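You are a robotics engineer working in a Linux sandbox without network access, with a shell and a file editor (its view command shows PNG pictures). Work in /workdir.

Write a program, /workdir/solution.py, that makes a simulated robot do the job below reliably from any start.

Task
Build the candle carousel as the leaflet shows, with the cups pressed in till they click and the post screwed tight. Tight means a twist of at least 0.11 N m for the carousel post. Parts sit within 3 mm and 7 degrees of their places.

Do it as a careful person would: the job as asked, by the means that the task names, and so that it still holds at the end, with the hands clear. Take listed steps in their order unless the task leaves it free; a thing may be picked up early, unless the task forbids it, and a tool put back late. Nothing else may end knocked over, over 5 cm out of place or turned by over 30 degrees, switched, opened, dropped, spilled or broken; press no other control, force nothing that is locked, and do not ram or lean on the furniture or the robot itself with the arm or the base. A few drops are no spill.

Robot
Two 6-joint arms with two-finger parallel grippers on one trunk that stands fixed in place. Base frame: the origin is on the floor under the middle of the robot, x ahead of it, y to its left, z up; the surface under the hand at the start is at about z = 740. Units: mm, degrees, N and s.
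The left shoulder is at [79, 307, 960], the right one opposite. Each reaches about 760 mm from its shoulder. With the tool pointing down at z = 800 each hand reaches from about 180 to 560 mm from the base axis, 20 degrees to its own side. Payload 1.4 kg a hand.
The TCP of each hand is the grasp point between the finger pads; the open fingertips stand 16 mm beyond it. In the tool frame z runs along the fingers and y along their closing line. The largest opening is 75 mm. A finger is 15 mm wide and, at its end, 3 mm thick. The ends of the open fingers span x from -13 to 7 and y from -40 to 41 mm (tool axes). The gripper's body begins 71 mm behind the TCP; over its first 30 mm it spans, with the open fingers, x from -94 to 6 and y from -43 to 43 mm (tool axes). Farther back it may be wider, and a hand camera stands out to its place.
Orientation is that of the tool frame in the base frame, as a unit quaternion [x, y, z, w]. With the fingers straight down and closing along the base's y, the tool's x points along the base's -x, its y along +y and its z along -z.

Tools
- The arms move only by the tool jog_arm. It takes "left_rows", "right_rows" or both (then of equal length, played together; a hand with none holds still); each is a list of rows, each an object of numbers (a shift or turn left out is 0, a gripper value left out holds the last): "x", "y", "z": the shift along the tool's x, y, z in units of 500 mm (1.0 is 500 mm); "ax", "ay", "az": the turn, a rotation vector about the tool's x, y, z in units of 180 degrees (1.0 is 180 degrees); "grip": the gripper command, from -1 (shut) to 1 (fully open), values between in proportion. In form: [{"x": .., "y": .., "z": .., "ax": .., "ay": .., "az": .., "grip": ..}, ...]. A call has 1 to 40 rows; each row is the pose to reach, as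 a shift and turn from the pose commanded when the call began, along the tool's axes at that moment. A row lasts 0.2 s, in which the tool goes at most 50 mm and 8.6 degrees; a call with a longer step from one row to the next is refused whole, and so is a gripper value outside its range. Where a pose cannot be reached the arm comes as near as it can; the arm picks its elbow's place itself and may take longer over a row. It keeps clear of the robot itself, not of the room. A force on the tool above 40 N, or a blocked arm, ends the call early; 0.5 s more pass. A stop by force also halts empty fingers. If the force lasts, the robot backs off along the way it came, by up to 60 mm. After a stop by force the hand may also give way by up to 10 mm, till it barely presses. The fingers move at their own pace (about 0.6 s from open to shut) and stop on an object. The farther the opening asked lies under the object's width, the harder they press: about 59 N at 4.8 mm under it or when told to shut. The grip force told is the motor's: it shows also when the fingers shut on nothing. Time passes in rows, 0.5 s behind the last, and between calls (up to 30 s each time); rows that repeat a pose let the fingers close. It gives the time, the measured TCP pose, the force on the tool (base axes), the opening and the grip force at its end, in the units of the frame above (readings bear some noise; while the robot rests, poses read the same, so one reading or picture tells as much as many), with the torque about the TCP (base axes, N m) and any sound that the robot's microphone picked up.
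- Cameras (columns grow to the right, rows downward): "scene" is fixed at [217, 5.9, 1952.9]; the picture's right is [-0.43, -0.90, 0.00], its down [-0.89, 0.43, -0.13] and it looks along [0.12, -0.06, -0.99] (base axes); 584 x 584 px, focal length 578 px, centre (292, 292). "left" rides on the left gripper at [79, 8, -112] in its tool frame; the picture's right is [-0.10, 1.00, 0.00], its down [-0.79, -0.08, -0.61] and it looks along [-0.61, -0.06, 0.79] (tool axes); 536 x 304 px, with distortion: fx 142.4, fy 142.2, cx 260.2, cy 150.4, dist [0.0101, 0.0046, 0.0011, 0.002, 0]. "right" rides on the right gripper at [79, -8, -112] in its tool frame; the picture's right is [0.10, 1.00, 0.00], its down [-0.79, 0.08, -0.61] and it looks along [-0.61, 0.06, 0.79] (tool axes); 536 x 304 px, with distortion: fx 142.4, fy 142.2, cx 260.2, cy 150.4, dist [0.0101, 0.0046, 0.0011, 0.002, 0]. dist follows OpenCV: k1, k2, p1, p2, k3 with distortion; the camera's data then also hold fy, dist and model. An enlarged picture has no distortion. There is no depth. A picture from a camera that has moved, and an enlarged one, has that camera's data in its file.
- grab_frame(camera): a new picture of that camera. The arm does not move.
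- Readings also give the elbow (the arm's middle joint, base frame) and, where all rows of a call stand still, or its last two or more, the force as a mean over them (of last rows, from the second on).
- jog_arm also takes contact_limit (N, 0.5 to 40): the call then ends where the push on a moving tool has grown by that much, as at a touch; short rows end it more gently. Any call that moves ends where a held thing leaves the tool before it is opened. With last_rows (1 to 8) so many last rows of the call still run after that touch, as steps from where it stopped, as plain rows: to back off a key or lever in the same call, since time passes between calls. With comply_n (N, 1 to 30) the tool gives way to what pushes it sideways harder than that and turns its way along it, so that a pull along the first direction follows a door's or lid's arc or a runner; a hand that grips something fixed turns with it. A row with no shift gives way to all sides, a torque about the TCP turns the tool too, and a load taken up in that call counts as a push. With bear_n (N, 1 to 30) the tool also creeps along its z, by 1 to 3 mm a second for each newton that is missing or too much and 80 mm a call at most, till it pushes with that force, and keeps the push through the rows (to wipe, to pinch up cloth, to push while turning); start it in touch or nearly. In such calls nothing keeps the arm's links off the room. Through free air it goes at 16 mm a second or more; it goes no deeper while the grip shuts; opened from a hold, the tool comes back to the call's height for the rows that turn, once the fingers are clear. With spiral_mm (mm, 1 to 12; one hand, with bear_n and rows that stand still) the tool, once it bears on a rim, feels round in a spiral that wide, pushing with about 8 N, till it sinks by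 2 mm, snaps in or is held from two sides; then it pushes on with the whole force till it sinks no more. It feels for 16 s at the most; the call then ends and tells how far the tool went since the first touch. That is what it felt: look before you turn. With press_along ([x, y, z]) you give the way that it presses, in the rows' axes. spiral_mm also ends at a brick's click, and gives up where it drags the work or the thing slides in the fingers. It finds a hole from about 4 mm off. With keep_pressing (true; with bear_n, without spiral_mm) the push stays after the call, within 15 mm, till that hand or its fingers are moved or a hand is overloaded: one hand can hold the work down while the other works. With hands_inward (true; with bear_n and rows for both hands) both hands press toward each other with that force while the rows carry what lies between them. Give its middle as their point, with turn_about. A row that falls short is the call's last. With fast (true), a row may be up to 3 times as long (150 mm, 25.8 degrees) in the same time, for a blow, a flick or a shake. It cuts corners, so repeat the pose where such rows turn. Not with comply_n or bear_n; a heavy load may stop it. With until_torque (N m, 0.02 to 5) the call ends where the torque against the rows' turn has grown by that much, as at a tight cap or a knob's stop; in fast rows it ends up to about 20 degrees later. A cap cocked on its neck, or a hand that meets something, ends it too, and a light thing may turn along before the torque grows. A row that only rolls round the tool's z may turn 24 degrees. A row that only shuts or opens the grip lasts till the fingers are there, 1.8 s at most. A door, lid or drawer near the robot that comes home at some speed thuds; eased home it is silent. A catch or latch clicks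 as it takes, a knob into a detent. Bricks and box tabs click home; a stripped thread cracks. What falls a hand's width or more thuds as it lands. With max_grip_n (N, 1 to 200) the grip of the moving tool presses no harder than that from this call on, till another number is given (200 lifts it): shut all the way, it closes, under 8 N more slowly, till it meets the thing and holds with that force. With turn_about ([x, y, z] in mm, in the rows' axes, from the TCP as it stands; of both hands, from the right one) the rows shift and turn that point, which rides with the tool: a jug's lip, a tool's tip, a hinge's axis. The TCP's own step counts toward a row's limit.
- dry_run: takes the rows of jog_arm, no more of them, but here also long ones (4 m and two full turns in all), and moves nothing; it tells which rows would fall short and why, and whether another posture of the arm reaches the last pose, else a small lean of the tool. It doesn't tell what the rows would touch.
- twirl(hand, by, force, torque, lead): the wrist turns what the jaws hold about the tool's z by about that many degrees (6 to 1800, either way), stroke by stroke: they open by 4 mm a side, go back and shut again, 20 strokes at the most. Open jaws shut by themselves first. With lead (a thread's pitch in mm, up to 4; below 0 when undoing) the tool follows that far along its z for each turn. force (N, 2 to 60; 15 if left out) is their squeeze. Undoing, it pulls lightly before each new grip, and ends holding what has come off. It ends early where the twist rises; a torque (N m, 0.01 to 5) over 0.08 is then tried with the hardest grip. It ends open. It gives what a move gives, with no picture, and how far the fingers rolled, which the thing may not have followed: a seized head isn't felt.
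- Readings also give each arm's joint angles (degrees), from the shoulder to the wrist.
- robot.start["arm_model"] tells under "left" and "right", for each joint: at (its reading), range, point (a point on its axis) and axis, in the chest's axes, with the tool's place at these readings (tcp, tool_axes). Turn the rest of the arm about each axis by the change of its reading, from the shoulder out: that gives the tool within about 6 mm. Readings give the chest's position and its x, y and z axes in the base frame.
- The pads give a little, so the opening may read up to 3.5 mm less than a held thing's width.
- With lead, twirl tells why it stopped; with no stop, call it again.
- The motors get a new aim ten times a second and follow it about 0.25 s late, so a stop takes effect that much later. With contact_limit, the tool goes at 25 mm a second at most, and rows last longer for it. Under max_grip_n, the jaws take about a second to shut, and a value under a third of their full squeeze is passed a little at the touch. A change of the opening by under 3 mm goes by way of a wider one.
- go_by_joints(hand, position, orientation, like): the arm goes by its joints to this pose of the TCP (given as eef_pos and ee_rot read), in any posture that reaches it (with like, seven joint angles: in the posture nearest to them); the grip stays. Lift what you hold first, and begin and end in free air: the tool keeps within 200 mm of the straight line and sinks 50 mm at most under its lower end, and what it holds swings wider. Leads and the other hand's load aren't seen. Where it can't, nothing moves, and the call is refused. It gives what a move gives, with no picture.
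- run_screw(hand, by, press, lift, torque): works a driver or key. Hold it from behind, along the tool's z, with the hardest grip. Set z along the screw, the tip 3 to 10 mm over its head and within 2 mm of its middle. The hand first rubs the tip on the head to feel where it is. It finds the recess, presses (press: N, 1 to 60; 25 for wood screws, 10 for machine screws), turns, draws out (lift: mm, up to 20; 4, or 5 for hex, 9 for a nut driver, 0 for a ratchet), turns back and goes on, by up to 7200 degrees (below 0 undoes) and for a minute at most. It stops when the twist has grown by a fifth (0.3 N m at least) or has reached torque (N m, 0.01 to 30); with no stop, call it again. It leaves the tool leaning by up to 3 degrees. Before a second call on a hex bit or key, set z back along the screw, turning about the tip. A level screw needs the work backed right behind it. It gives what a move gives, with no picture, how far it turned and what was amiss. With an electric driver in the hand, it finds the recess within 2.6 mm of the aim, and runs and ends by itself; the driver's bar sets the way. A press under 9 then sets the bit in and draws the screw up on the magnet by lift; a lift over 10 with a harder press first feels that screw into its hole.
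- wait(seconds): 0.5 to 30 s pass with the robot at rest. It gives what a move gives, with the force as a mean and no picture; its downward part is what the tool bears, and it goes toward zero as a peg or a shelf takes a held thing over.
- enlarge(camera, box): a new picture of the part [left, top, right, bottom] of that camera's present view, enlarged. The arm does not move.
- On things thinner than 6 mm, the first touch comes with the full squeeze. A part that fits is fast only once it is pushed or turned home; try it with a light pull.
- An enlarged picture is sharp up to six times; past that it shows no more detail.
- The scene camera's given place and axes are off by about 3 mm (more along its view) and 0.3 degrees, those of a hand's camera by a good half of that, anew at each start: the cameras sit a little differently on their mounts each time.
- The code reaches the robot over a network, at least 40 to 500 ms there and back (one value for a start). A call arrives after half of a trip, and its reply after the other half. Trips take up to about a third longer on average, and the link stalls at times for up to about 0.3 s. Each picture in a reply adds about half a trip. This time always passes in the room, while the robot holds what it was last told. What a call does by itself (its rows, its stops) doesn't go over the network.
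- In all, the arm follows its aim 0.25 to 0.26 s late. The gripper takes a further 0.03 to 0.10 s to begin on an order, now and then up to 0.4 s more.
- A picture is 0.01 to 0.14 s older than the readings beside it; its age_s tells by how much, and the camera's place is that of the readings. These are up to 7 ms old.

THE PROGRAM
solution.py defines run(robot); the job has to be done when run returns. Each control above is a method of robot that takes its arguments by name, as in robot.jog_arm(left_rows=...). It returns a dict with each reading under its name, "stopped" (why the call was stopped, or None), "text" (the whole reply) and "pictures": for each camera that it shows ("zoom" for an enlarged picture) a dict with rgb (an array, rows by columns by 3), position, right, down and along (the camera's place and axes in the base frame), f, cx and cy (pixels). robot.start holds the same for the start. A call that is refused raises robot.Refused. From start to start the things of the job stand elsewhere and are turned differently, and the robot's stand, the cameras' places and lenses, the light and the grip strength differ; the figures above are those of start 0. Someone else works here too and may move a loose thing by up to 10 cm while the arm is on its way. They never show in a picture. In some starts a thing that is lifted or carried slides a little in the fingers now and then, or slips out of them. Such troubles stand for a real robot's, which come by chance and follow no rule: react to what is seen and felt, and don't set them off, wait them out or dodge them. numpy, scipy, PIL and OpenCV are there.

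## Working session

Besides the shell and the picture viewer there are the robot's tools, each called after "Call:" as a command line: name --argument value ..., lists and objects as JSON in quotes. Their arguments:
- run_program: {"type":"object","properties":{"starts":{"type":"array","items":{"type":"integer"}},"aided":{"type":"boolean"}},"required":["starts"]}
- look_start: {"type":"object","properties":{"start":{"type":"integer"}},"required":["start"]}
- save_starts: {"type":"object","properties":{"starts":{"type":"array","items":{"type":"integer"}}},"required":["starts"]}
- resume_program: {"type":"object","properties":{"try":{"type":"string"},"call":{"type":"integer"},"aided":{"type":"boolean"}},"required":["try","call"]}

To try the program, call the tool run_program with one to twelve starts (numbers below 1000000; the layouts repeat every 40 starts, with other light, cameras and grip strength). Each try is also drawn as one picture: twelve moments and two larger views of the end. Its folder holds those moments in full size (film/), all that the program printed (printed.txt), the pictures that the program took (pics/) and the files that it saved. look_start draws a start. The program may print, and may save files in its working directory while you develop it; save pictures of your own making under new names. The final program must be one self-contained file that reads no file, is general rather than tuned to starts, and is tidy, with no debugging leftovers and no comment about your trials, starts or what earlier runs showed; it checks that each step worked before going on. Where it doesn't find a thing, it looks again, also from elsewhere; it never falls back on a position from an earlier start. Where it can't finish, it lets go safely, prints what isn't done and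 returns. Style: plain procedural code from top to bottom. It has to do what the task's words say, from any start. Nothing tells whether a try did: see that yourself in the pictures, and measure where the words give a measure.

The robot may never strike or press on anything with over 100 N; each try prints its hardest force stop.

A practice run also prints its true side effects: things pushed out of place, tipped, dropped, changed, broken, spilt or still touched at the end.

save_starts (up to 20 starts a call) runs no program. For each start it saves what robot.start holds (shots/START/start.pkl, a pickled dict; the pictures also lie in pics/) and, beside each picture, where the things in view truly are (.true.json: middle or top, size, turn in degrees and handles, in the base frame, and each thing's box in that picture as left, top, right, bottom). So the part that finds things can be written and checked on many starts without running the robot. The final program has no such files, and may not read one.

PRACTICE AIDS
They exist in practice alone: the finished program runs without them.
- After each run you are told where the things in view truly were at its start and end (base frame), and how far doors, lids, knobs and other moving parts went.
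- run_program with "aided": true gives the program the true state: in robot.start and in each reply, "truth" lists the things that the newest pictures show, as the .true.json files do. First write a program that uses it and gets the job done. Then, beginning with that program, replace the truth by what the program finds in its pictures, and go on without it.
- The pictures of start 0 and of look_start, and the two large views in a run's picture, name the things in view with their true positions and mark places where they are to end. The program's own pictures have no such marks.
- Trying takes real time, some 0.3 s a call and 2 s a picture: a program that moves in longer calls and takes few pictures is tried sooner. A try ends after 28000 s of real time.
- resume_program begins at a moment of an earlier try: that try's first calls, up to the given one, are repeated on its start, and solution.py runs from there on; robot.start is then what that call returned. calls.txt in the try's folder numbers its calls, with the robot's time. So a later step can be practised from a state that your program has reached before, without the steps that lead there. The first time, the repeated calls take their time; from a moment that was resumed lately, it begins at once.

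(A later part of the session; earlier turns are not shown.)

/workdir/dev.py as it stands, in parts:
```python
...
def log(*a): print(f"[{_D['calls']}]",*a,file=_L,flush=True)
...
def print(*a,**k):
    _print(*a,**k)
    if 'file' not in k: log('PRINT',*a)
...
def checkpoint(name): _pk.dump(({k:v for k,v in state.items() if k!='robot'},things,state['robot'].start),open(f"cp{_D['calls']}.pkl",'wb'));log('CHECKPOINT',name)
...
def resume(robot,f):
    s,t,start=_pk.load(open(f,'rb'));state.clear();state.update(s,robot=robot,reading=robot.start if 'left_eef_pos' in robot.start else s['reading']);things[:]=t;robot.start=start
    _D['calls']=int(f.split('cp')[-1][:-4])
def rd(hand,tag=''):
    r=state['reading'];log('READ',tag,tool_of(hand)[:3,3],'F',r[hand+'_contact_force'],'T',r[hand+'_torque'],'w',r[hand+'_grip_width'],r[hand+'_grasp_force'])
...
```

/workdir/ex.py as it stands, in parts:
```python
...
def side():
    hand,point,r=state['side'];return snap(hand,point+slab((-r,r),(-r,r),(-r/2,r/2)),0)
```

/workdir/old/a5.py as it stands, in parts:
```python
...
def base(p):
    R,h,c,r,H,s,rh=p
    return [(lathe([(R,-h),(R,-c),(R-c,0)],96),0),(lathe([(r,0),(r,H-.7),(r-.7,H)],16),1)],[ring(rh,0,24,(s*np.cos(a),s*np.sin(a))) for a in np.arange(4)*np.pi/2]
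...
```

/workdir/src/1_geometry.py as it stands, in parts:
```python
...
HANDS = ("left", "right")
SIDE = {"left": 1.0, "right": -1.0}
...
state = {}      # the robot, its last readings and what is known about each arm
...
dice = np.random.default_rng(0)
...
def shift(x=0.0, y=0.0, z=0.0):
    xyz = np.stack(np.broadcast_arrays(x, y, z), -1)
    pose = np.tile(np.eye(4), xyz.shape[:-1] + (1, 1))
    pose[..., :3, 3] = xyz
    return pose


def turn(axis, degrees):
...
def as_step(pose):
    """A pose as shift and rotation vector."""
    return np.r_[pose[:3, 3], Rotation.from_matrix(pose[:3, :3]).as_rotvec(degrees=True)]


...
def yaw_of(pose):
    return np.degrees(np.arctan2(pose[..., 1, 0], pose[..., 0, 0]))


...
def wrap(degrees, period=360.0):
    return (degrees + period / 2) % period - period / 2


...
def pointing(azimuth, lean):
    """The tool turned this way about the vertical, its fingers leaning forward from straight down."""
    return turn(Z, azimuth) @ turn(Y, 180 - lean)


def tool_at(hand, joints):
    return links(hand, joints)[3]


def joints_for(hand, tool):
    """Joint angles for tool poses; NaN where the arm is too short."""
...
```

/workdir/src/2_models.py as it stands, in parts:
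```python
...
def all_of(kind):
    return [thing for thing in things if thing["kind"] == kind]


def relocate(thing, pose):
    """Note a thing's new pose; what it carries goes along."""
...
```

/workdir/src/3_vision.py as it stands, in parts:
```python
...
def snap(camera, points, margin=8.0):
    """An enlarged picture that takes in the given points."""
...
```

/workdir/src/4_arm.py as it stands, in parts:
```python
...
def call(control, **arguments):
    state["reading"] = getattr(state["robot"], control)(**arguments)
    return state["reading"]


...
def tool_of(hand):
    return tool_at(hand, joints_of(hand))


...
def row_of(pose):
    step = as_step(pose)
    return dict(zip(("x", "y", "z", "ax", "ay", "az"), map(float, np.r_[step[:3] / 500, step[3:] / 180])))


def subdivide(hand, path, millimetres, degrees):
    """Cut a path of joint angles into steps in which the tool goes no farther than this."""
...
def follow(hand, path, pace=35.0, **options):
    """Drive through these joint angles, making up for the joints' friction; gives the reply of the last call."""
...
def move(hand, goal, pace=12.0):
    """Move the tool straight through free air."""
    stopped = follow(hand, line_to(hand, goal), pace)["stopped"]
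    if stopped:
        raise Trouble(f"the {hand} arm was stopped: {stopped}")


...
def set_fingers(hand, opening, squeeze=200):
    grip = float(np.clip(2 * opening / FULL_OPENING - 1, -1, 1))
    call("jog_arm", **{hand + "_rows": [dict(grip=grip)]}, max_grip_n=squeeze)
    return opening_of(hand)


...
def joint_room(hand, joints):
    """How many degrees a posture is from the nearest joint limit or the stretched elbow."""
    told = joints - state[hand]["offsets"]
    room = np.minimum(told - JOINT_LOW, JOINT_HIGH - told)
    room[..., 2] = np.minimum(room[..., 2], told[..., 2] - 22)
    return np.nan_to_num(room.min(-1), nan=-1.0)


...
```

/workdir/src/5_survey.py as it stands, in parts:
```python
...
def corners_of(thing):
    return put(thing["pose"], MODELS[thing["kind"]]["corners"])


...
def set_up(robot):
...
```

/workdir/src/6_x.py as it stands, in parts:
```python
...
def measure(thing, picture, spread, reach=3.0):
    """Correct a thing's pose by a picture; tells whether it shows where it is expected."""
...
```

```bash
cd /workdir; cat dev.py ex.py e4.py build.sh; ls runs | tail -8
```

```text
# ======== development hooks (not part of the solution)
import pickle as _pk, time as _tm, traceback as _tb, os as _os
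np.set_printoptions(precision=2,suppress=True,linewidth=170)
_L=open('dev.txt','w');_D=dict(n=0,calls=0,truth={},rec=[],t0=_tm.time());_os.makedirs('ov',exist_ok=True)
def log(*a): print(f"[{_D['calls']}]",*a,file=_L,flush=True)
_print=print
def print(*a,**k):
    _print(*a,**k)
    if 'file' not in k: log('PRINT',*a)
class _Robot:
    def __init__(s,r): s.r=r;s.start=r.start;s.Refused=r.Refused;_D['truth0']=r.start.get('truth')
    def __getattr__(s,n):
        def f(**k):
            _D['calls']+=1;r=getattr(s.r,n)(**k)
            if r.get('truth'): _D['truth']=r['truth']
            if r.get('stopped'): log('STOP',n,r['stopped'])
            t=r['text']
            if n!='enlarge':
                ex=[l for l in t.split('\n') if not any(l.startswith(x) for x in('time','left_','right_','chest','left joints','right joints'))]
                if ex: log('TEXT',n,' | '.join(ex)[:400])
            return r
        return f
_develop=develop
def develop(camera,raw):
    p=_develop(camera,raw);p['rgb']=raw['rgb'];p['id']=_D['calls'];p['cam']=camera
    _pk.dump({k:v for k,v in p.items() if k not in('shares','lab','rgb','hidden')}|dict(hidden=cv2.imencode('.png',p['hidden'])[1],things=[(t['kind'],t['pose']) for t in things],tone=state['table tone',camera],truth=_D['truth']),open(f"ov/{p['id']:04d}.pkl",'wb'))
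    return p
def overlay(picture,items,name):
    im=picture['rgb'].copy()
    for model,pose in items:
        index,outline,_=visible_edges(model,pose,picture,())
        for (u,v),o in zip(project(picture,put(pose,model['point'][index])),outline):
            im[int(v),int(u)]=(0,255,0) if o else (255,0,255)
    cv2.putText(im,name,(3,12),0,.4,(255,255,0));cv2.imwrite(f"ov/{name.split()[0]}.png",im[...,::-1])
_recognise=recognise
def recognise(kind,picture,place,*a,**k):
    pose,q=_recognise(kind,picture,place,*a,**k);_D['n']+=1
    log('recognise',kind,'pic',picture['id'],place.round(),'q %.2f'%q,'' if pose is None else (put(pose,[MODELS[kind]['middle']])[0].round(1),Rotation.from_matrix(pose[:3,:3]).as_euler('ZYX',degrees=True).round()),'t%.0f'%(_tm.time()-_D['t0']))
    if pose is not None: overlay(picture,[(MODELS[kind],pose)],f"{picture['id']:04d}_{_D['n']}_{kind.replace(' ','')} {q:.2f}")
    return pose,q
_solve=solve_offsets
def solve_offsets(base):
    _solve(base);log('offsets',state['left']['offsets'],state['left']['root'].round(1),state['right']['offsets'],state['right']['root'].round(1),base['pose'][:2,3],'%.1f'%yaw_of(base['pose']))
_calcam=calibrate_camera
def calibrate_camera(hand):
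    r=_calcam(hand);log('mount',hand,r,state[hand]['told mount'][:3,3],state[hand]['mount'][:3,3]);return r
_NAMES={'base':'carousel base','candle':'small red candle','hub':'rotor hub','vane':'rotor vane','cup':'candle cup','post':'carousel post'}
def dump_things(truth=None):
    for t in things:
        m=middle_of(t);o=''
        c=[x for x in (truth or _D['truth0'] or []) if x['name']==_NAMES.get(t['kind'],t['kind'])]
        if c: x=min(c,key=lambda x:norm(m-x['centre']));o=f"err {m-x['centre']} true yaw {x['yaw']} tilt {x['tilt']}"
        log('THING',t['kind'],m.round(1),Rotation.from_matrix(t['pose'][:3,:3]).as_euler('ZYX',degrees=True).round(),'done' if t['done'] else '',o)
def checkpoint(name): _pk.dump(({k:v for k,v in state.items() if k!='robot'},things,state['robot'].start),open(f"cp{_D['calls']}.pkl",'wb'));log('CHECKPOINT',name)
_survey=survey
def survey():
    r=_survey();dump_things();log('table',state['table'].ravel());checkpoint('survey');return r
_fit=fit
def fit(model,guess,picture,*a,**k):
    pose,q=_fit(model,guess,picture,*a,**k)
    import sys
    who=sys._getframe(1).f_code.co_name
    if who not in('recognise','<genexpr>'):
        _D['n']+=1;kind=[n for n,m in MODELS.items() if m is model];kind=kind[0].replace(' ','') if kind else '?'
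        d=as_step(inv(guess)@pose);log('fit',who,kind,'pic',picture['id'],'q %.2f'%q,'at',pose[:3,3].round(1),Rotation.from_matrix(pose[:3,:3]).as_euler('ZYX',degrees=True).round(1),'d',(pose-guess)[:3,3],'rot %.1f'%norm(d[3:]))
        overlay(picture,[(model,pose)],f"{picture['id']:04d}_{_D['n']}_{kind} {q:.2f}")
    return pose,q
_follow=follow
def follow(hand,path,*a,**k):
    q0=joints_of(hand);s0=state[hand]['slack'].copy();r=_follow(hand,path,*a,**k)
    _D['rec'].append((hand,q0,np.array(path[-1]),s0,state[hand]['slack'].copy(),joints_of(hand),_D['calls'],len(path)));_pk.dump(_D['rec'],open('moves.pkl','wb'))
    if _D.get('moves'): log('MOVE want',path[-1]-q0,'miss',joints_of(hand)-path[-1],'mm',(tool_of(hand)-tool_at(hand,path[-1]))[:3,3])
    return r
def resume(robot,f):
    s,t,start=_pk.load(open(f,'rb'));state.clear();state.update(s,robot=robot,reading=robot.start if 'left_eef_pos' in robot.start else s['reading']);things[:]=t;robot.start=start
    _D['calls']=int(f.split('cp')[-1][:-4])
def rd(hand,tag=''):
    r=state['reading'];log('READ',tag,tool_of(hand)[:3,3],'F',r[hand+'_contact_force'],'T',r[hand+'_torque'],'w',r[hand+'_grip_width'],r[hand+'_grasp_force'])
_run=run
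def run(robot):
    robot=_Robot(robot)
    try: globals().get('experiment',_run)(robot)
    except Exception: log(_tb.format_exc());_print(_tb.format_exc()[-600:])
    log('END real %.0f s cpu %.0f s'%(_tm.time()-_D['t0'],_tm.process_time()))
def direct(part,hands=HANDS):
    kind=part['kind'];best=None
    seats=free_seats(kind)
    for hand in hands:
        c1,t1=rate_grasps(hand,kind,GRASPS[kind],[part['pose']],others(part))
        c2,t2=rate_grasps(hand,kind,GRASPS[kind],[s['pose']@seat for s,seat in seats],others(part))
        log(hand,'pick',c1[0].round(),'place',c2.min(0).round())
        tot=c1+c2;i,j=np.unravel_index(tot.argmin(),tot.shape)
        if best is None or tot[i,j]<best[0]: best=(tot[i,j],hand,inv(part['pose'])@t1[0,j],GRASPS[kind][j][1])
    log('plan',best[0],best[1],tilt_of(part['pose']@best[2]))
    return best[1:]
def best_seat(hand):
    arm=state[hand];part=arm['load'];kind=part['kind'];seats=free_seats(kind)
    c,t=rate_grasps(hand,kind,[(inv(arm['in hand']),arm['width'])],[s['pose']@seat for s,seat in seats],others(part))
    i=c.argmin();log('seat cost',c.ravel())
    return seats[i][0],inv(seats[i][0]['pose'])@t[i,0]@arm['in hand']
def close_look(thing):
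    hand=nearer_hand(middle_of(thing))
    look_at(hand,middle_of(thing),150+MODELS[thing['kind']]['radius'])
    p=snap(hand,corners_of(thing),20)
    measure(thing,p,(10,10,1,.15,.15,4),10)
    return p
def side_view(hand,point,r,d=200):
    bearing=np.degrees(np.arctan2(*(point-arm_root(hand)[:3,3])[1::-1]))
    sw,ti,off,far=grid(np.arange(-60,61,15),np.arange(20,75,6),(10,17,24),(1,1.2,1.5))
    tools=pointing(bearing+sw,ti);sight=(tools@turn(Y,-off))[:,:3,2]
    tools[:,:3,3]=point-sight*(d*far)[:,None]-put(tools,[state[hand]['mount'][:3,3]])[:,0]
    j=joints_for(hand,tools);u=np.flatnonzero(joint_room(hand,j)>5)
    g=gaps_at(hand,j[u],carried_by(hand),things,joints_of(other_hand(hand)));u=u[np.all(g>[15,25],1)]
    b=u[np.argmin(-sight[u,2]*100+40*far[u]+.2*abs(sw[u]))];travel(hand,j[b]);state['side']=(hand,point,r);log('side view elev',np.degrees(np.arcsin(-sight[b,2])))
    return side()
def side():
    hand,point,r=state['side'];return snap(hand,point+slab((-r,r),(-r,r),(-r/2,r/2)),0)
def experiment(robot):
    resume(robot,'/workdir/runs/015_start8/cp185.pkl')
    hand='left';arm=state[hand];base=all_of('base')[0];post=arm['load']
    move(hand,shift(z=-2)@tool_of(hand));rd(hand);side()
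    tool=tool_of(hand);axis=shift(*(tool@arm['in hand']@shift(z=146))[:3,3])
    def at(a): return axis@turn(Z,a)@inv(axis)@tool
    A=np.arange(-180,181,5.);c=rate(hand,at(A),20,0,others(post,base));log(A[np.isfinite(c)],c[np.isfinite(c)].round())
    ok=np.isfinite(c);lo=hi=36
    while ok[lo-1]: lo-=1
    while ok[hi+1]: hi+=1
    lo,hi=A[lo]+5,A[hi]-5;now=0
    for k in range(12):
        r=follow(hand,joints_for(hand,at(np.arange(now,lo-1,-5.))),until_torque=0.13)
        got=yaw_of(tool_of(hand)@inv(tool));rd(hand,f'{k} turned {got-now:.0f}')
        relocate(post,tool_of(hand)@arm['in hand'])
        measure(base,snap(hand,corners_of(base)),(4,4,1.5,1,1,4),6);side()
        checkpoint('s')
        if r['stopped'] or abs(wrap(yaw_of(base['pose'])-46.4,90))>8: break
        set_fingers(hand,32)
        follow(hand,joints_for(hand,at(np.arange(got,hi+1,5.))));now=hi
        set_fingers(hand,0)
    set_fingers(hand,32);side()
#!/bin/bash
# build.sh [dev [experiment.py]]
cd /workdir; cat src/[0-9]*.py > solution.py; [ "$1" = dev ] && cat dev.py ${2:+ex.py $2} >> solution.py; python -m py_compile solution.py && wc -l solution.py
011_start4
011_start8
012_start8
013_start8
014_start8
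015_start8
016_start8
017_start8
```

```bash
cd /workdir; ls runs/017_start8 runs/017_start8/pics runs/017_start8/film; cat runs/017_start8/dev.txt | cut -c1-420; cat mont.py tr.py
```

```text
runs/017_start8:
calls.txt
cp190.pkl
dev.txt
film
film.png
moves.pkl
ov
pics
printed.txt
solution.py

runs/017_start8/film:
00_264s.png
01_264s.png
02_264s.png
03_282s.png
04_282s.png
05_282s.png
06_282s.png
07_282s.png
08_282s.png
09_284s.png
10_284s.png
11_284s.png

runs/017_start8/pics:
220_zoom.json
220_zoom.png
222_zoom.json
222_zoom.png
225_zoom.json
225_zoom.png
226_zoom.json
226_zoom.png
228_zoom.json
228_zoom.png
[186] READ  [444.23  -0.98 923.3 ] F [0.6, -1.5, 1.0] T [-0.12, -0.15, 0.0] w 18.6 51.0
[187] [-60. -55. -50. -45. -40. -35. -30. -25. -20. -15. -10.  -5.   0.   5.  10.  15.  20.  25.  30.  35.  40.  45.  50.  55.  60.  65.  70.  75.  80.] [28. 16. 10.  9.  9.  9.  8.  8.  8.  8.  8.  7.  7.  7.  7.  7.  7.  7.  8.  8.  8.  8.  9.  9.  9.  9. 10. 16. 27.]
[188] READ 0 turned -55 [450.62  -2.62 922.92] F [-2.3, 1.5, -1.8] T [-0.12, 0.0, 0.04] w 18.6 50.6
[189] fit measure base pic 189 q 0.77 at [451.5  -6.9 761.2] [36.8  0.7 -1.2] d [ 6.09 -1.76  0.6 ] rot 9.8
[190] CHECKPOINT s
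[192] END real 32 s cpu 1 s
import sys
from PIL import Image, ImageDraw
def mont(files,out,cols=3,scale=1.0,label=True):
    ims=[Image.open(f).convert('RGB') if isinstance(f,str) else f for f in files]
    ims=[i.resize((int(i.width*scale),int(i.height*scale)),Image.LANCZOS) for i in ims]
    w=max(i.width for i in ims);h=max(i.height for i in ims)
    rows=(len(ims)+cols-1)//cols
    M=Image.new('RGB',(w*cols,h*rows))
    d=ImageDraw.Draw(M)
    for k,i in enumerate(ims):
        M.paste(i,((k%cols)*w,(k//cols)*h))
        if label and isinstance(files[k],str): d.text(((k%cols)*w+3,(k//cols)*h+3),'/'.join(files[k].split('/')[-3:]),fill=(255,255,0))
    M.save(out)
if __name__=='__main__':
    mont(sys.argv[4:],sys.argv[1],int(sys.argv[2]),float(sys.argv[3]))
import json,sys
for s in sys.argv[1:]:
    T={}
    for c in ['scene','left','right']:
        for t in json.load(open(f'shots/{s}/pics/000_{c}.true.json'))['things']:
            T[(t['name'],tuple(t['centre']))]=t
    print('start',s, json.load(open(f'shots/{s}/pics/000_scene.json'))['position'])
    by={}
    for k,t in T.items(): by.setdefault(t['name'],[]).append(t)
    for n,l in by.items():
        print('  ',n,l[0]['size'],' '.join('(%d,%d,%d y%d t%d)'%(*t['centre'],t['yaw'],t['tilt']) for t in l))
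```

View /workdir/start0/pics/000_scene.png

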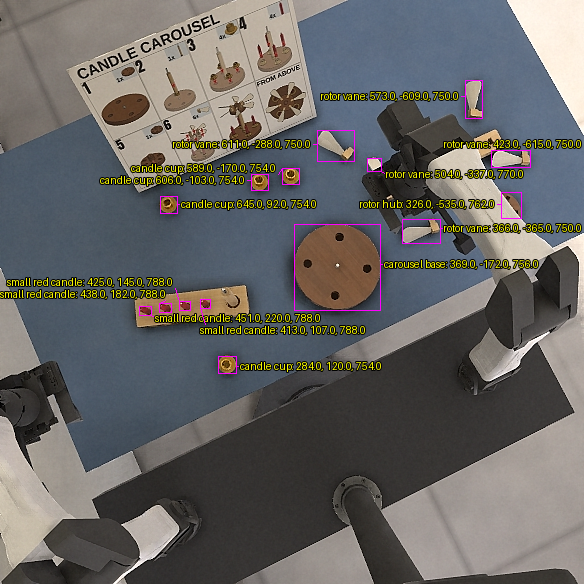

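```bash
cd /workdir; python mont.py /tmp/m.png 2 1.3 runs/017_start8/pics/220_zoom.png runs/017_start8/pics/222_zoom.png runs/017_start8/pics/225_zoom.png runs/017_start8/pics/226_zoom.png runs/017_start8/pics/228_zoom.png; tail -12 runs/017_start8/calls.txt | cut -c1-200; cat runs/015_start8/dev.txt | cut -c1-220 | tail -40
```

```text
181 271.4 s enlarge
182 272.8 s jog_arm
183 273.1 s enlarge
184 274.4 s jog_arm
185 274.7 s enlarge
186 276.0 s jog_arm
187 276.3 s enlarge
188 281.6 s jog_arm
189 281.9 s enlarge
190 282.4 s enlarge
191 283.8 s jog_arm
192 284.0 s enlarge
[149] fit measure base pic 149 q 0.83 at [446.   -4.6 760.8] [46.7  0.3 -0.4] d [-0.32 -0.19  0.01] rot 0.5
[150] MOVE want [ 0.17  0.01 -0.19 -0.14  0.15 -0.42] miss [ 0.02 -0.13  0.17 -0.52  0.04 -0.29] mm [ 1.42 -0.82  0.56]
[151] MOVE want [-0.02  0.13 -0.17  0.52 -0.04  0.29] miss [-0.06  0.08 -0.27  0.21 -0.05  0.13] mm [0.24 0.15 0.58]
[152] MOVE want [ 0.06 -0.08  0.27 -0.21  0.05 -0.13] miss [ 0.05 -0.02  0.1   0.03 -0.05  0.04] mm [-0.77 -0.14 -0.42]
[153] MOVE want [-0.05  0.02 -0.1  -0.03  0.05 -0.04] miss [-0.07  0.15 -0.36  0.24 -0.05  0.02] mm [0.54 0.15 0.48]
[154] MOVE want [ 0.07 -0.15  0.36 -0.24  0.05 -0.02] miss [ 0.02 -0.06  0.92 -0.54 -0.06 -0.19] mm [-1.08  0.57 -3.82]
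[155] MOVE want [-0.02  0.06 -0.92  0.54  0.06  0.19] miss [ 0.02 -0.13  0.35 -0.3   0.04  0.21] mm [-0.16 -0.15 -0.53]
[156] fit measure_load post pic 156 q 0.94 at [445.5  -4.4 777.2] [-118.    -0.5    0.4] d [-0.03 -0.05 -0.  ] rot 0.2
[157] fit measure base pic 157 q 0.84 at [445.3  -5.6 760.9] [46.6  0.2 -0.4] d [-0.69 -1.    0.15] rot 0.5
[158] MOVE want [ 0.16  0.14 -0.41  0.35 -0.02 -0.34] miss [-0.06  0.06 -0.56  0.41  0.01  0.03] mm [0.62 0.25 2.01]
[159] MOVE want [ 0.06 -0.06  0.56 -0.41 -0.01 -0.03] miss [-0.03 -0.08  0.82 -0.71 -0.01 -0.23] mm [ 0.2   0.37 -2.99]
[160] MOVE want [ 0.03  0.08 -0.82  0.71  0.01  0.23] miss [ 0.08  0.43 -1.34  1.14 -0.   -0.12] mm [-0.29 -0.54  2.52]
[161] MOVE want [-0.08 -0.43  1.34 -1.14  0.    0.12] miss [-0.06 -0.76  1.24 -0.86  0.12  0.44] mm [-0.38  0.94  0.49]
[162] MOVE want [ 0.06  0.76 -1.24  0.86 -0.12 -0.44] miss [ 0.09 -0.42  0.42 -0.38  0.03 -0.12] mm [-0.2  -0.53  1.59]
[163] MOVE want [-0.09  0.42 -0.42  0.38 -0.03  0.12] miss [-0.04  0.45 -0.63  0.6  -0.08 -0.15] mm [-0.09  0.36 -0.87]
[164] fit measure_load post pic 164 q 0.91 at [443.6  -4.3 777. ] [-118.4   -0.4   -0.1] d [-0.05  0.04  0.06] rot 0.2
[165] fit measure base pic 165 q 0.83 at [445.5  -5.2 760.6] [46.5  0.3 -0.4] d [ 0.12  0.48 -0.29] rot 0.5
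[166] MOVE want [-0.05 -0.31  0.47 -0.48 -0.05 -0.11] miss [-0.05  0.15 -0.06  0.04 -0.15  0.11] mm [-0.02 -0.04 -0.92]
[167] MOVE want [ 0.05 -0.15  0.06 -0.04  0.15 -0.11] miss [-0.02  0.07  0.12 -0.37 -0.03 -0.16] mm [ 0.96 -0.52 -0.93]
[168] MOVE want [ 0.02 -0.07 -0.12  0.37  0.03  0.16] miss [ 0.15 -0.26  0.38 -0.3   0.16  0.22] mm [-0.72 -0.73  0.36]
[169] MOVE want [-0.15  0.26 -0.38  0.3  -0.16 -0.22] miss [-0.04 -0.18 -0.18  0.49  0.06 -0.17] mm [-0.64  1.28  2.06]
[170] MOVE want [ 0.04  0.18  0.18 -0.49 -0.06  0.17] miss [ 0.04  0.13 -0.22  0.21 -0.05  0.1 ] mm [-0.42 -0.34 -0.12]
[171] MOVE want [-0.04 -0.13  0.22 -0.21  0.05 -0.1 ] miss [-0.17  0.08 -0.09 -0.06 -0.15 -0.01] mm [ 1.07  0.46 -0.12]
[172] MOVE want [  61.66   30.38   64.86 -142.77    2.88    2.61] miss [ 0.12  1.06 -0.42 -1.1   0.58  0.52] mm [ 2.53  1.44 -0.78]
[172] side view elev 4.999999999999999
[173] CHECKPOINT a
[174] MOVE want [ 0.   -0.06  0.56 -0.5   0.    0.  ] miss [ 0.03 -0.14  0.16 -0.12 -0.02 -0.07] mm [-0.21 -0.19  0.39]
[174] READ 0 [443.42  -1.18 933.54] F [1.5, -1.0, -0.2] T [-0.01, 0.01, 0.02] w 18.6 50.8
[176] MOVE want [ 0.   -0.05  0.54 -0.49  0.   -0.  ] miss [ 0.05  0.24 -0.68  0.44  0.02  0.04] mm [ 0.31 -0.7   1.2 ]
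[176] READ 1 [443.72  -1.88 932.75] F [1.4, -1.4, 0.1] T [0.01, 0.03, 0.01] w 18.6 51.1
[178] MOVE want [ 0.   -0.05  0.54 -0.49  0.    0.  ] miss [-0.04  0.   -0.07  0.07 -0.01 -0.04] mm [0.2 0.3 0.3]
[178] READ 2 [443.92  -1.58 931.04] F [0.3, -0.9, -0.6] T [-0.01, 0.03, 0.0] w 18.6 50.9
[180] MOVE want [-0.   -0.05  0.53 -0.49  0.   -0.  ] miss [-0.   -0.13  0.73 -0.6  -0.   -0.  ] mm [-0.21  0.2  -2.2 ]
[180] READ 3 [443.71  -1.38 926.84] F [0.8, -0.4, 0.0] T [-0.03, 0.0, -0.03] w 18.6 50.7
[182] MOVE want [ 0.   -0.03  0.51 -0.48  0.    0.  ] miss [ 0.01  0.07 -0.46  0.29  0.    0.01] mm [ 0.4 -0.4  1.6]
[182] READ 4 [444.12  -1.78 926.44] F [1.3, -1.3, 0.2] T [0.02, 0.05, 0.01] w 18.6 50.7
[184] MOVE want [ 0.   -0.03  0.51 -0.48  0.    0.  ] miss [-0.01  0.15 -0.13  0.18  0.13  0.09] mm [ 0.    0.49 -0.7 ]
[184] READ 5 [444.12  -1.28 923.74] F [0.2, -1.5, -1.2] T [-0.06, -0.07, 0.0] w 18.6 51.1
[185] CHECKPOINT b
[185] END real 224 s cpu 3 s
```

View /tmp/m.png

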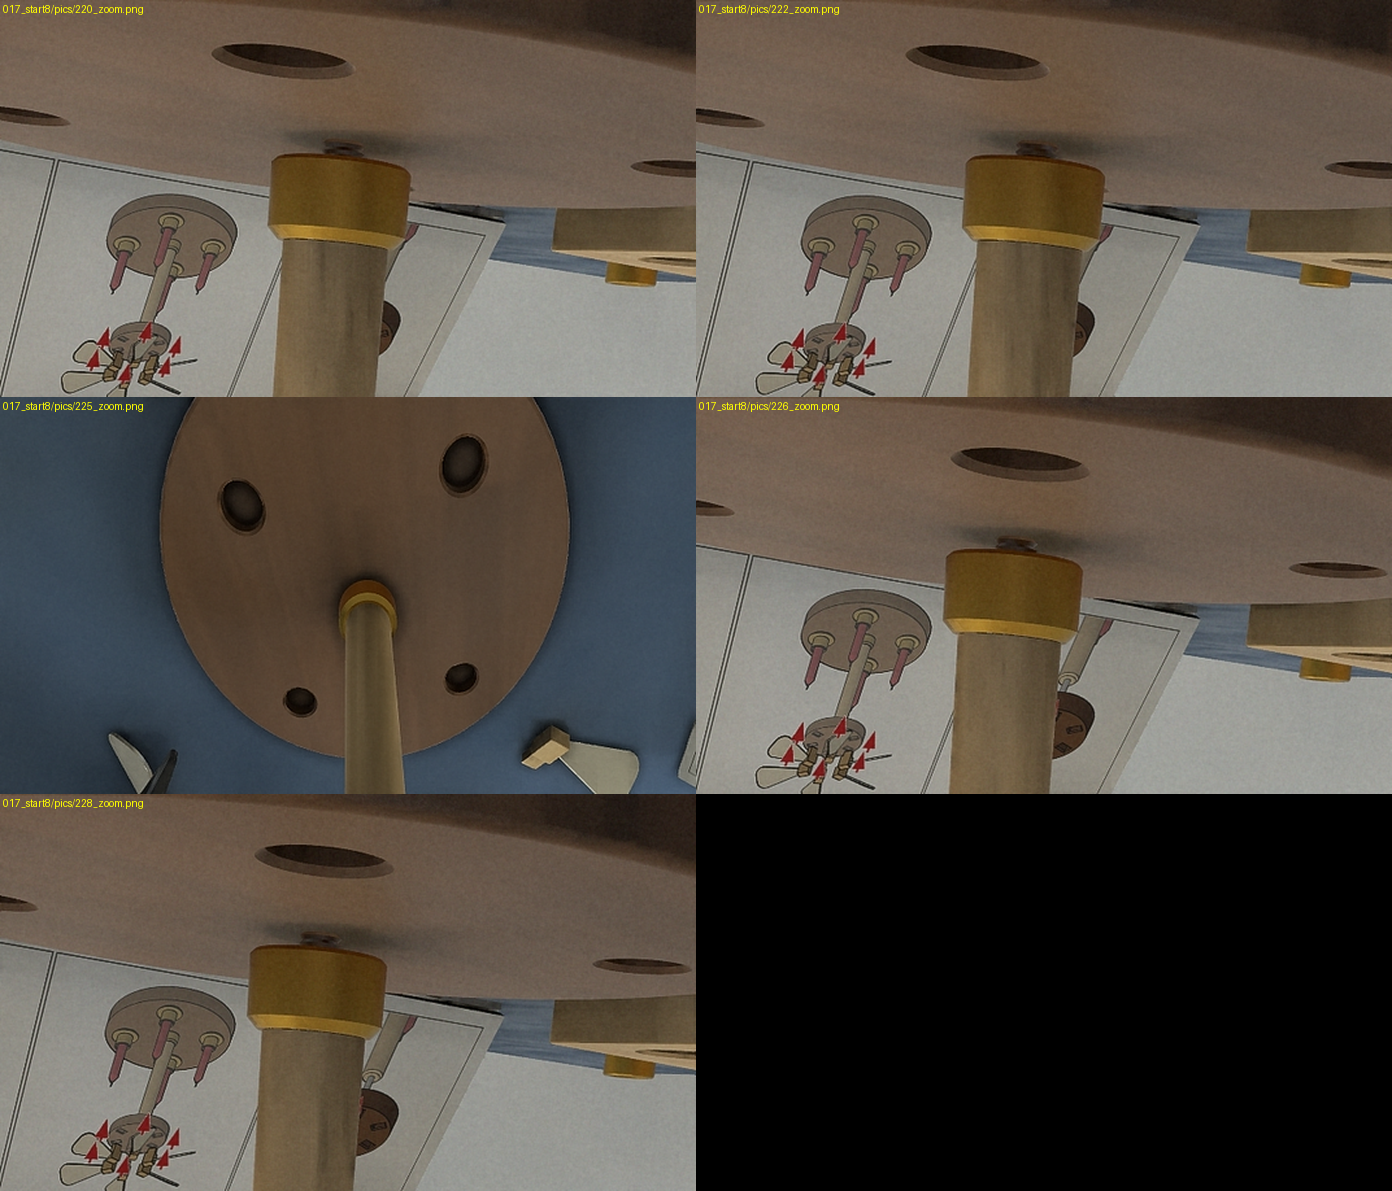

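```bash
cd /workdir; python -c "
import pickle,numpy as np
np.set_printoptions(precision=2,suppress=True,linewidth=170)
exec(open('src/1_geometry.py').read())
s,t,_=pickle.load(open('runs/015_start8/cp185.pkl','rb'));state.update(s)
print(s['left']['offsets'],s['left']['root'])
for h,q0,g,s0,s1,q1,c,n in pickle.load(open('runs/017_start8/moves.pkl','rb')):
    print(c,q0,g,'miss',q1-g,s0,s1,(tool_at(h,q1)-tool_at(h,g))[:3,3],tool_at(h,g)[:3,3])
import glob
R=[]
for f in glob.glob('runs/011_*/moves.pkl')+glob.glob('runs/01[2-5]_*/moves.pkl'):
    for h,q0,g,s0,s1,q1,c,n in pickle.load(open(f,'rb')):
        if abs(g-q0).max()>15: R.append(np.r_[g-q0,q1-g,(tool_at(h,q1)-tool_at(h,g))[:3,3]])
R=np.array(R);print(len(R));print(R[:14]);print(R[:,6:].std(0))
"; python -c "
import json;print(open('/workdir/runs/017_start8/printed.txt').read())"
```

```text
[-0.08 -0.37  0.42 -0.03  0.52  5.27] [-3.44 -1.45 -3.95]
186 [37.22 42.03 59.02 58.97 86.52 -7.93] [37.22 42.   59.52 58.5  86.52 -7.93] miss [ 0.    0.03 -0.5   0.47  0.   -0.  ] [-0.12 -0.25  0.2  -0.2  -0.02 -0.1 ] [-0.12 -0.25  0.2  -0.2  -0.02 -0.1 ] [ 0. -0.  2.] [444.23  -0.98 921.3 ]
188 [37.22 42.03 59.02 58.97 86.52 -7.93] [ 35.58  52.    40.52  79.18  71.44 -63.82] miss [ 0.04  0.03  0.1  -1.11  0.08  0.19] [-0.12 -0.25  0.2  -0.2  -0.02 -0.1 ] [-0.13  0.25 -0.2   0.2  -0.17 -0.2 ] [ 3.37 -2.6  -0.38] [447.25  -0.02 923.3 ]
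1
[[  61.66   30.38   64.86 -142.77    2.88    2.61    0.12    1.06   -0.42   -1.1     0.58    0.52    2.53    1.44   -0.78]]
[0. 0. 0. 0. 0. 0. 0. 0. 0.]
```

```bash
cd /workdir
cat > e5.py <<'E'
def experiment(robot):
    resume(robot,'/workdir/runs/015_start8/cp185.pkl')
    hand='left';arm=state[hand];base=all_of('base')[0];post=arm['load']
    grasp=inv(arm['in hand']);home=base['pose'][:3,3].copy()
    tool=tool_of(hand);axis=shift(*(tool@arm['in hand']@shift(z=146))[:3,3])
    def at(a): return axis@turn(Z,a)@inv(axis)@tool
    lo,hi,now=-50,70,0
    for k in range(12):
        down=list(map(float,-tool_of(hand)[2,:3]))
        r=follow(hand,joints_for(hand,at(np.arange(now,lo-1,-5.))),until_torque=0.15,bear_n=6,press_along=down)
        got=yaw_of(tool_of(hand)@inv(tool));rd(hand,f'{k} turned {got-now:.0f}')
        log('miss',(tool_of(hand)-at(got))[:3,3])
        relocate(post,tool_of(hand)@arm['in hand']);y0=yaw_of(base['pose'])
        measure(base,snap(hand,corners_of(base)),(4,4,1.5,1,1,10),10);side()
        checkpoint('s')
        if k==0: log(r.get('truth'))
        if r['stopped'] or abs(wrap(yaw_of(base['pose'])-y0,90))>15: break
        set_fingers(hand,36);rd(hand,'open')
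        axis2=shift(*(base['pose']@shift(z=150))[:3,3]);tool=shift(*(axis2-axis)[:2,3],-0.5)@tool;axis=axis2
        follow(hand,joints_for(hand,at(np.arange(got,hi+1,5.))));now=hi;log('back miss',(tool_of(hand)-at(hi))[:3,3])
        if norm((tool_of(hand)-at(hi))[:2,3])>1: move(hand,at(hi))
        set_fingers(hand,0);rd(hand,'shut')
    set_fingers(hand,32);side();log(state['reading'].get('truth'),_D['truth'])
E
./build.sh dev e5.py
```

```text
1348 solution.py
```

Call:
resume_program --try "015_start8" --call 185 --aided true

```text
start 8: the program ran to its end; ended at 313 s after 21 calls; force stops 0; side effects: none; picture: runs/018_start8/film.png
truly, at the start (base frame, mm): carousel base middle [448.0, -1.0, 756.0], turned -89.0 degrees; small red candle middle [488.0, 333.0, 788.0], turned -92.0 degrees; small red candle middle [486.0, 293.0, 788.0], turned -92.0 degrees; small red candle middle [484.0, 253.0, 788.0], turned -92.0 degrees; small red candle middle [482.0, 213.0, 788.0], turned -92.0 degrees; rotor hub middle [269.0, -196.0, 762.0], turned 163.0 degrees; rotor vane middle [352.0, -408.0, 750.0], turned -64.0 degrees; rotor vane middle [440.0, -196.0, 763.0], turned -160.0 degrees; rotor vane middle [563.0, -145.0, 750.0], turned -43.0 degrees; rotor vane middle [539.0, -334.0, 750.0], turned -127.0 degrees; rotor vane middle [551.0, -410.0, 750.0], turned -4.0 degrees; rotor vane middle [280.0, -77.0, 750.0], turned 67.0 degrees; candle cup middle [388.0, 279.0, 754.0], turned -83.0 degrees; candle cup middle [376.0, 140.0, 754.0], turned 111.0 degrees; candle cup middle [429.0, 482.0, 754.0], turned 28.0 degrees; candle cup middle [576.0, 258.0, 754.0], turned 88.0 degrees
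truly, at the end (base frame, mm): carousel base middle [449.0, 0.0, 756.0], turned -90.0 degrees; small red candle middle [488.0, 333.0, 788.0], turned -93.0 degrees; small red candle middle [486.0, 293.0, 788.0], turned -93.0 degrees; small red candle middle [484.0, 253.0, 788.0], turned -93.0 degrees; small red candle middle [482.0, 213.0, 788.0], turned -93.0 degrees; rotor hub middle [269.0, -196.0, 762.0], turned 163.0 degrees; rotor vane middle [352.0, -408.0, 750.0], turned -64.0 degrees; rotor vane middle [440.0, -196.0, 763.0], turned -160.0 degrees; rotor vane middle [563.0, -145.0, 750.0], turned -43.0 degrees; rotor vane middle [539.0, -334.0, 750.0], turned -127.0 degrees; rotor vane middle [551.0, -410.0, 750.0], turned -4.0 degrees; rotor vane middle [280.0, -77.0, 750.0], turned 67.0 degrees; candle cup middle [388.0, 279.0, 754.0], turned -83.0 degrees; candle cup middle [376.0, 140.0, 754.0], turned 111.0 degrees; candle cup middle [429.0, 482.0, 754.0], turned 28.0 degrees; candle cup middle [576.0, 258.0, 754.0], turned 88.0 degrees
```

```bash
cd /workdir; cut -c1-300 runs/018_start8/dev.txt; ls runs/018_start8/pics; python -c "
import pickle
s,t,st=pickle.load(open('runs/018_start8/cp188.pkl','rb'));r=s['reading'];print({k:v for k,v in r.items() if k not in ('truth','text')}); print([x for x in r.get('truth',[]) if 'post' in x['name'] or 'base' in x['name']])"
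```

```text
[186] READ 0 turned -49 [446.35  -1.09 920.72] F [-2.7, 1.4, 9.3] T [0.1, 0.19, 0.05] w 18.6 50.6
[186] miss [-0.56 -1.11 -2.58]
[187] fit measure base pic 187 q 0.80 at [446.   -5.6 758.9] [45.2  0.4 -0.6] d [ 0.54 -0.42 -1.69] rot 1.5
[188] CHECKPOINT s
[188] [{'name': 'carousel base', 'centre': [449.0, 0.0, 756.0], 'size': [180.0, 180.0, 33.0], 'yaw': -90.0, 'tilt': 0, 'foot_top_z': [740.0, 773.0]}, {'name': 'small red candle', 'centre': [488.0, 333.0, 788.0], 'size': [13.0, 13.0, 81.0], 'yaw': -93.0, 'tilt': 0, 'foot_top_z': [748.0, 829.0]}, {'na
[189] READ open [448.43  -1.33 900.86] F [0.4, -0.8, 2.0] T [0.04, 0.1, 0.08] w 35.8 0.1
[191] back miss [-0.25 -1.87 -7.11]
[193] READ shut [442.15  -4.56 922.18] F [-2.1, 1.3, -1.1] T [-0.04, -0.07, 0.02] w 18.6 50.6
[195] READ 1 turned -119 [445.82  -0.31 919.38] F [4.4, -2.7, 12.9] T [0.08, 0.32, 0.01] w 18.6 51.5
[195] miss [ 0.04  0.02 -3.43]
[196] fit measure base pic 196 q 0.76 at [446.1  -5.2 758.5] [43.8  0.7 -0.8] d [ 0.1   0.43 -0.45] rot 1.7
[197] CHECKPOINT s
[198] READ open [445.39   0.09 896.58] F [0.0, -0.6, 2.0] T [0.0, 0.09, 0.08] w 35.8 0.0
[199] back miss [  1.21  -0.69 -10.96]
[201] READ shut [443.06  -3.95 920.27] F [-2.7, 0.8, 0.6] T [0.01, 0.02, -0.05] w 18.6 50.7
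[202] STOP jog_arm stopped in row 3 (left hand): the torque grew by the amount asked; the commanded pose is now the measured one
[202] TEXT jog_arm stopped in row 3 (left hand): the torque grew by the amount asked; the commanded pose is now the measured one
[202] READ 2 turned -2 [442.03  -5.28 920.2 ] F [-3.9, 4.8, -1.6] T [0.15, 0.03, -0.1] w 18.6 50.8
[202] miss [-0.72 -1.46 -2.1 ]
[203] fit measure base pic 203 q 0.76 at [444.8  -5.  760.5] [44.3 -0.1 -0.2] d [-1.33  0.11  2.03] rot 0.6
[204] CHECKPOINT s
[206] [{'name': 'carousel base', 'centre': [449.0, 0.0, 756.0], 'size': [180.0, 180.0, 33.0], 'yaw': -90.0, 'tilt': 0, 'foot_top_z': [740.0, 773.0]}, {'name': 'small red candle', 'centre': [488.0, 333.0, 788.0], 'size': [13.0, 13.0, 81.0], 'yaw': -93.0, 'tilt': 0, 'foot_top_z': [748.0, 829.0]}, {'na
[206] END real 50 s cpu 1 s
221_zoom.json
221_zoom.png
223_zoom.json
223_zoom.png
224_zoom.json
224_zoom.png
233_zoom.json
233_zoom.png
234_zoom.json
234_zoom.png
241_zoom.json
241_zoom.png
242_zoom.json
242_zoom.png
244_zoom.json
244_zoom.png
{'stopped': None, 'time': 278.8, 'left_eef_pos': [453.1, -2.8, 924.0], 'left_ee_rot': [0.755, 0.625, -0.134, 0.141], 'left_contact_force': [-2.7, 1.4, 9.3], 'left_torque': [0.1, 0.19, 0.05], 'left_grip_width': 18.6, 'left_grasp_force': 50.6, 'left_joint angles': [35.6, 46.9, 0.0, 50.9, 69.9, 71.0, -63.0], 'left_elbow': [232.9, 175.9, 1139.9], 'right_eef_pos': [359.9, -44.8, 846.3], 'right_ee_rot': [-0.259, 0.765, 0.208, 0.551], 'right_contact_force': [-0.7, -0.9, 0.9], 'right_torque': [0.04, -0.03, -0.06], 'right_grip_width': 74.9, 'right_grasp_force': 0.1, 'right_joint angles': [40.6, 21.3, 0.0, 158.1, -71.6, 91.2, 2.4], 'right_elbow': [148.0, -224.1, 1205.9], "left joints allow a turn about the tool's z of": [50.0, -190.0], 'chest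 position': [-0.1, 0.1, 959.8], 'chest axes': [[1.0, 0.0, 0.0002], [0.0, 1.0, 0.0], [-0.0002, 0.0, 1.0]], 'pictures': {}}
[{'name': 'carousel base', 'centre': [449.0, 0.0, 756.0], 'size': [180.0, 180.0, 33.0], 'yaw': -90.0, 'tilt': 0, 'foot_top_z': [740.0, 773.0]}]
```

```bash
cd /workdir; cat > /tmp/k.py <<'E'
import pickle,numpy as np
np.set_printoptions(precision=2,suppress=True,linewidth=170)
exec(open('src/1_geometry.py').read())
s,t,_=pickle.load(open('runs/018_start8/cp188.pkl','rb'));state.update(s)
M=pickle.load(open('runs/018_start8/moves.pkl','rb'))
def jac(h,q):
    T=tool_at(h,q);J=[]
    for i in range(6):
        d=np.zeros(6);d[i]=1e-3;T2=tool_at(h,q+d)
        J.append(np.r_[(T2-T)[:3,3]/1000,np.radians(as_step(T2@inv(T))[3:])]/np.radians(1e-3))
    return np.array(J).T
for m in M: print(m[6],m[1],m[2],m[5])
for (qa,Wa,qb,Wb) in [(M[0][5],[-2.7,1.4,9.3,.1,.19,.05],M[1][1],[.4,-.8,2,.04,.1,.08]),(M[3][5],[4.4,-2.7,12.9,.08,.32,.01],M[4][1],[0,-.6,2,0,.09,.08])]:
    ta=jac('left',qa).T@Wa;tb=jac('left',qb).T@Wb
    print('dq',qa-qb,'dtau',ta-tb,'k',(ta-tb)/np.radians(qa-qb),'free tau',tb)
E
python /tmp/k.py
```

```text
186 [37.22 42.03 59.02 58.97 86.52 -7.93] [ 35.66  50.31  43.68  76.06  72.25 -58.55] [ 35.52  46.53  51.32  69.87  71.52 -57.73]
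191 [ 35.42  48.93  51.42  68.97  71.52 -58.13] [ 39.85  49.73  44.82  76.02 108.03  63.36] [ 40.32  49.13  47.62  73.47 108.82  63.07]
192 [ 40.32  49.13  47.62  73.47 108.82  63.07] [ 39.84  49.5   45.25  75.57 107.9   62.55] [ 39.82  49.23  46.12  74.87 107.92  62.27]
195 [ 39.82  49.43  45.52  75.47 107.92  62.27] [ 35.77  49.97  44.42  75.63  72.26 -58.43] [ 35.32  45.83  52.92  68.67  71.12 -57.23]
199 [ 35.32  48.03  54.02  67.37  71.12 -57.43] [ 39.61  48.2   47.77  73.15 107.21  58.56] [ 40.02  48.33  50.12  70.57 108.32  57.67]
200 [ 40.02  48.33  50.12  70.57 108.32  57.67] [ 39.69  49.21  45.9   75.17 107.88  62.4 ] [ 39.52  49.63  46.02  75.17 107.62  62.27]
202 [ 39.62  49.93  45.02  75.77 107.72  62.47] [ 35.62  49.75  44.93  75.39  72.24 -58.58] [ 39.92  48.33  48.02  73.17 107.82  60.77]
dq [ 0.1 -2.4 -0.1  0.9  0.   0.4] dtau [ 0.1  -3.18 -1.11  0.81 -0.15  0.15] k [ 57.19  75.9  636.87  51.46   -inf  20.84] free tau [ 0.11 -0.89 -0.62 -0.13 -0.11  0.09]
dq [ 0.  -2.2 -1.1  1.3  0.   0.2] dtau [-0.43 -5.06 -3.9  -1.27 -0.12 -0.18] k [  -inf 131.86 203.09 -56.09   -inf -52.24] free tau [ 0.15 -0.89 -0.56 -0.05 -0.16  0.11]/tmp/k.py:15: RuntimeWarning: divide by zero encountered in divide
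  print('dq',qa-qb,'dtau',ta-tb,'k',(ta-tb)/np.radians(qa-qb),'free tau',tb)
```

```bash
cd /workdir; cat > e6.py <<'E'
def experiment(robot):
    set_up(robot);R=[]
    cmd={h:tool_of(h) for h in HANDS}
    def go(goals,still=2):
        rows={}
        P={h:subdivide(h,[joints_for(h,cmd[h]),goals[h]],25,6) for h in HANDS};n=max(len(p) for p in P.values())
        if n>36: return
        for h in HANDS:
            p=np.linspace(P[h][0],P[h][-1],n)[1:];T=tool_at(h,p);rows[h+'_rows']=[row_of(inv(cmd[h])@t) for t in T];rows[h+'_rows']+=rows[h+'_rows'][-1:]*still;cmd[h]=T[-1]
        r=call('jog_arm',**rows)
        R.append(({h:joints_for(h,cmd[h]) for h in HANDS},{k:v for k,v in r.items() if k not in('text','pictures')}));_pk.dump(R,open('R.pkl','wb'))
    for k in range(14):
        while True:
            G={h:joints_for(h,shift(dice.uniform(330,600),SIDE[h]*dice.uniform(180,380),dice.uniform(990,1060))@pointing(dice.uniform(-60,60),dice.uniform(0,60))) for h in HANDS}
            if all(joint_room(h,G[h])>8 for h in HANDS): break
        go(G)
        for d in ([0,0,-12],[0,0,-3],dice.normal(0,1.5,3),dice.normal(0,1.5,3)):
            G={h:joints_for(h,shift(*d)@cmd[h]) for h in HANDS}
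            go(G)
E
./build.sh dev e6.py
```

```text
1344 solution.py
```

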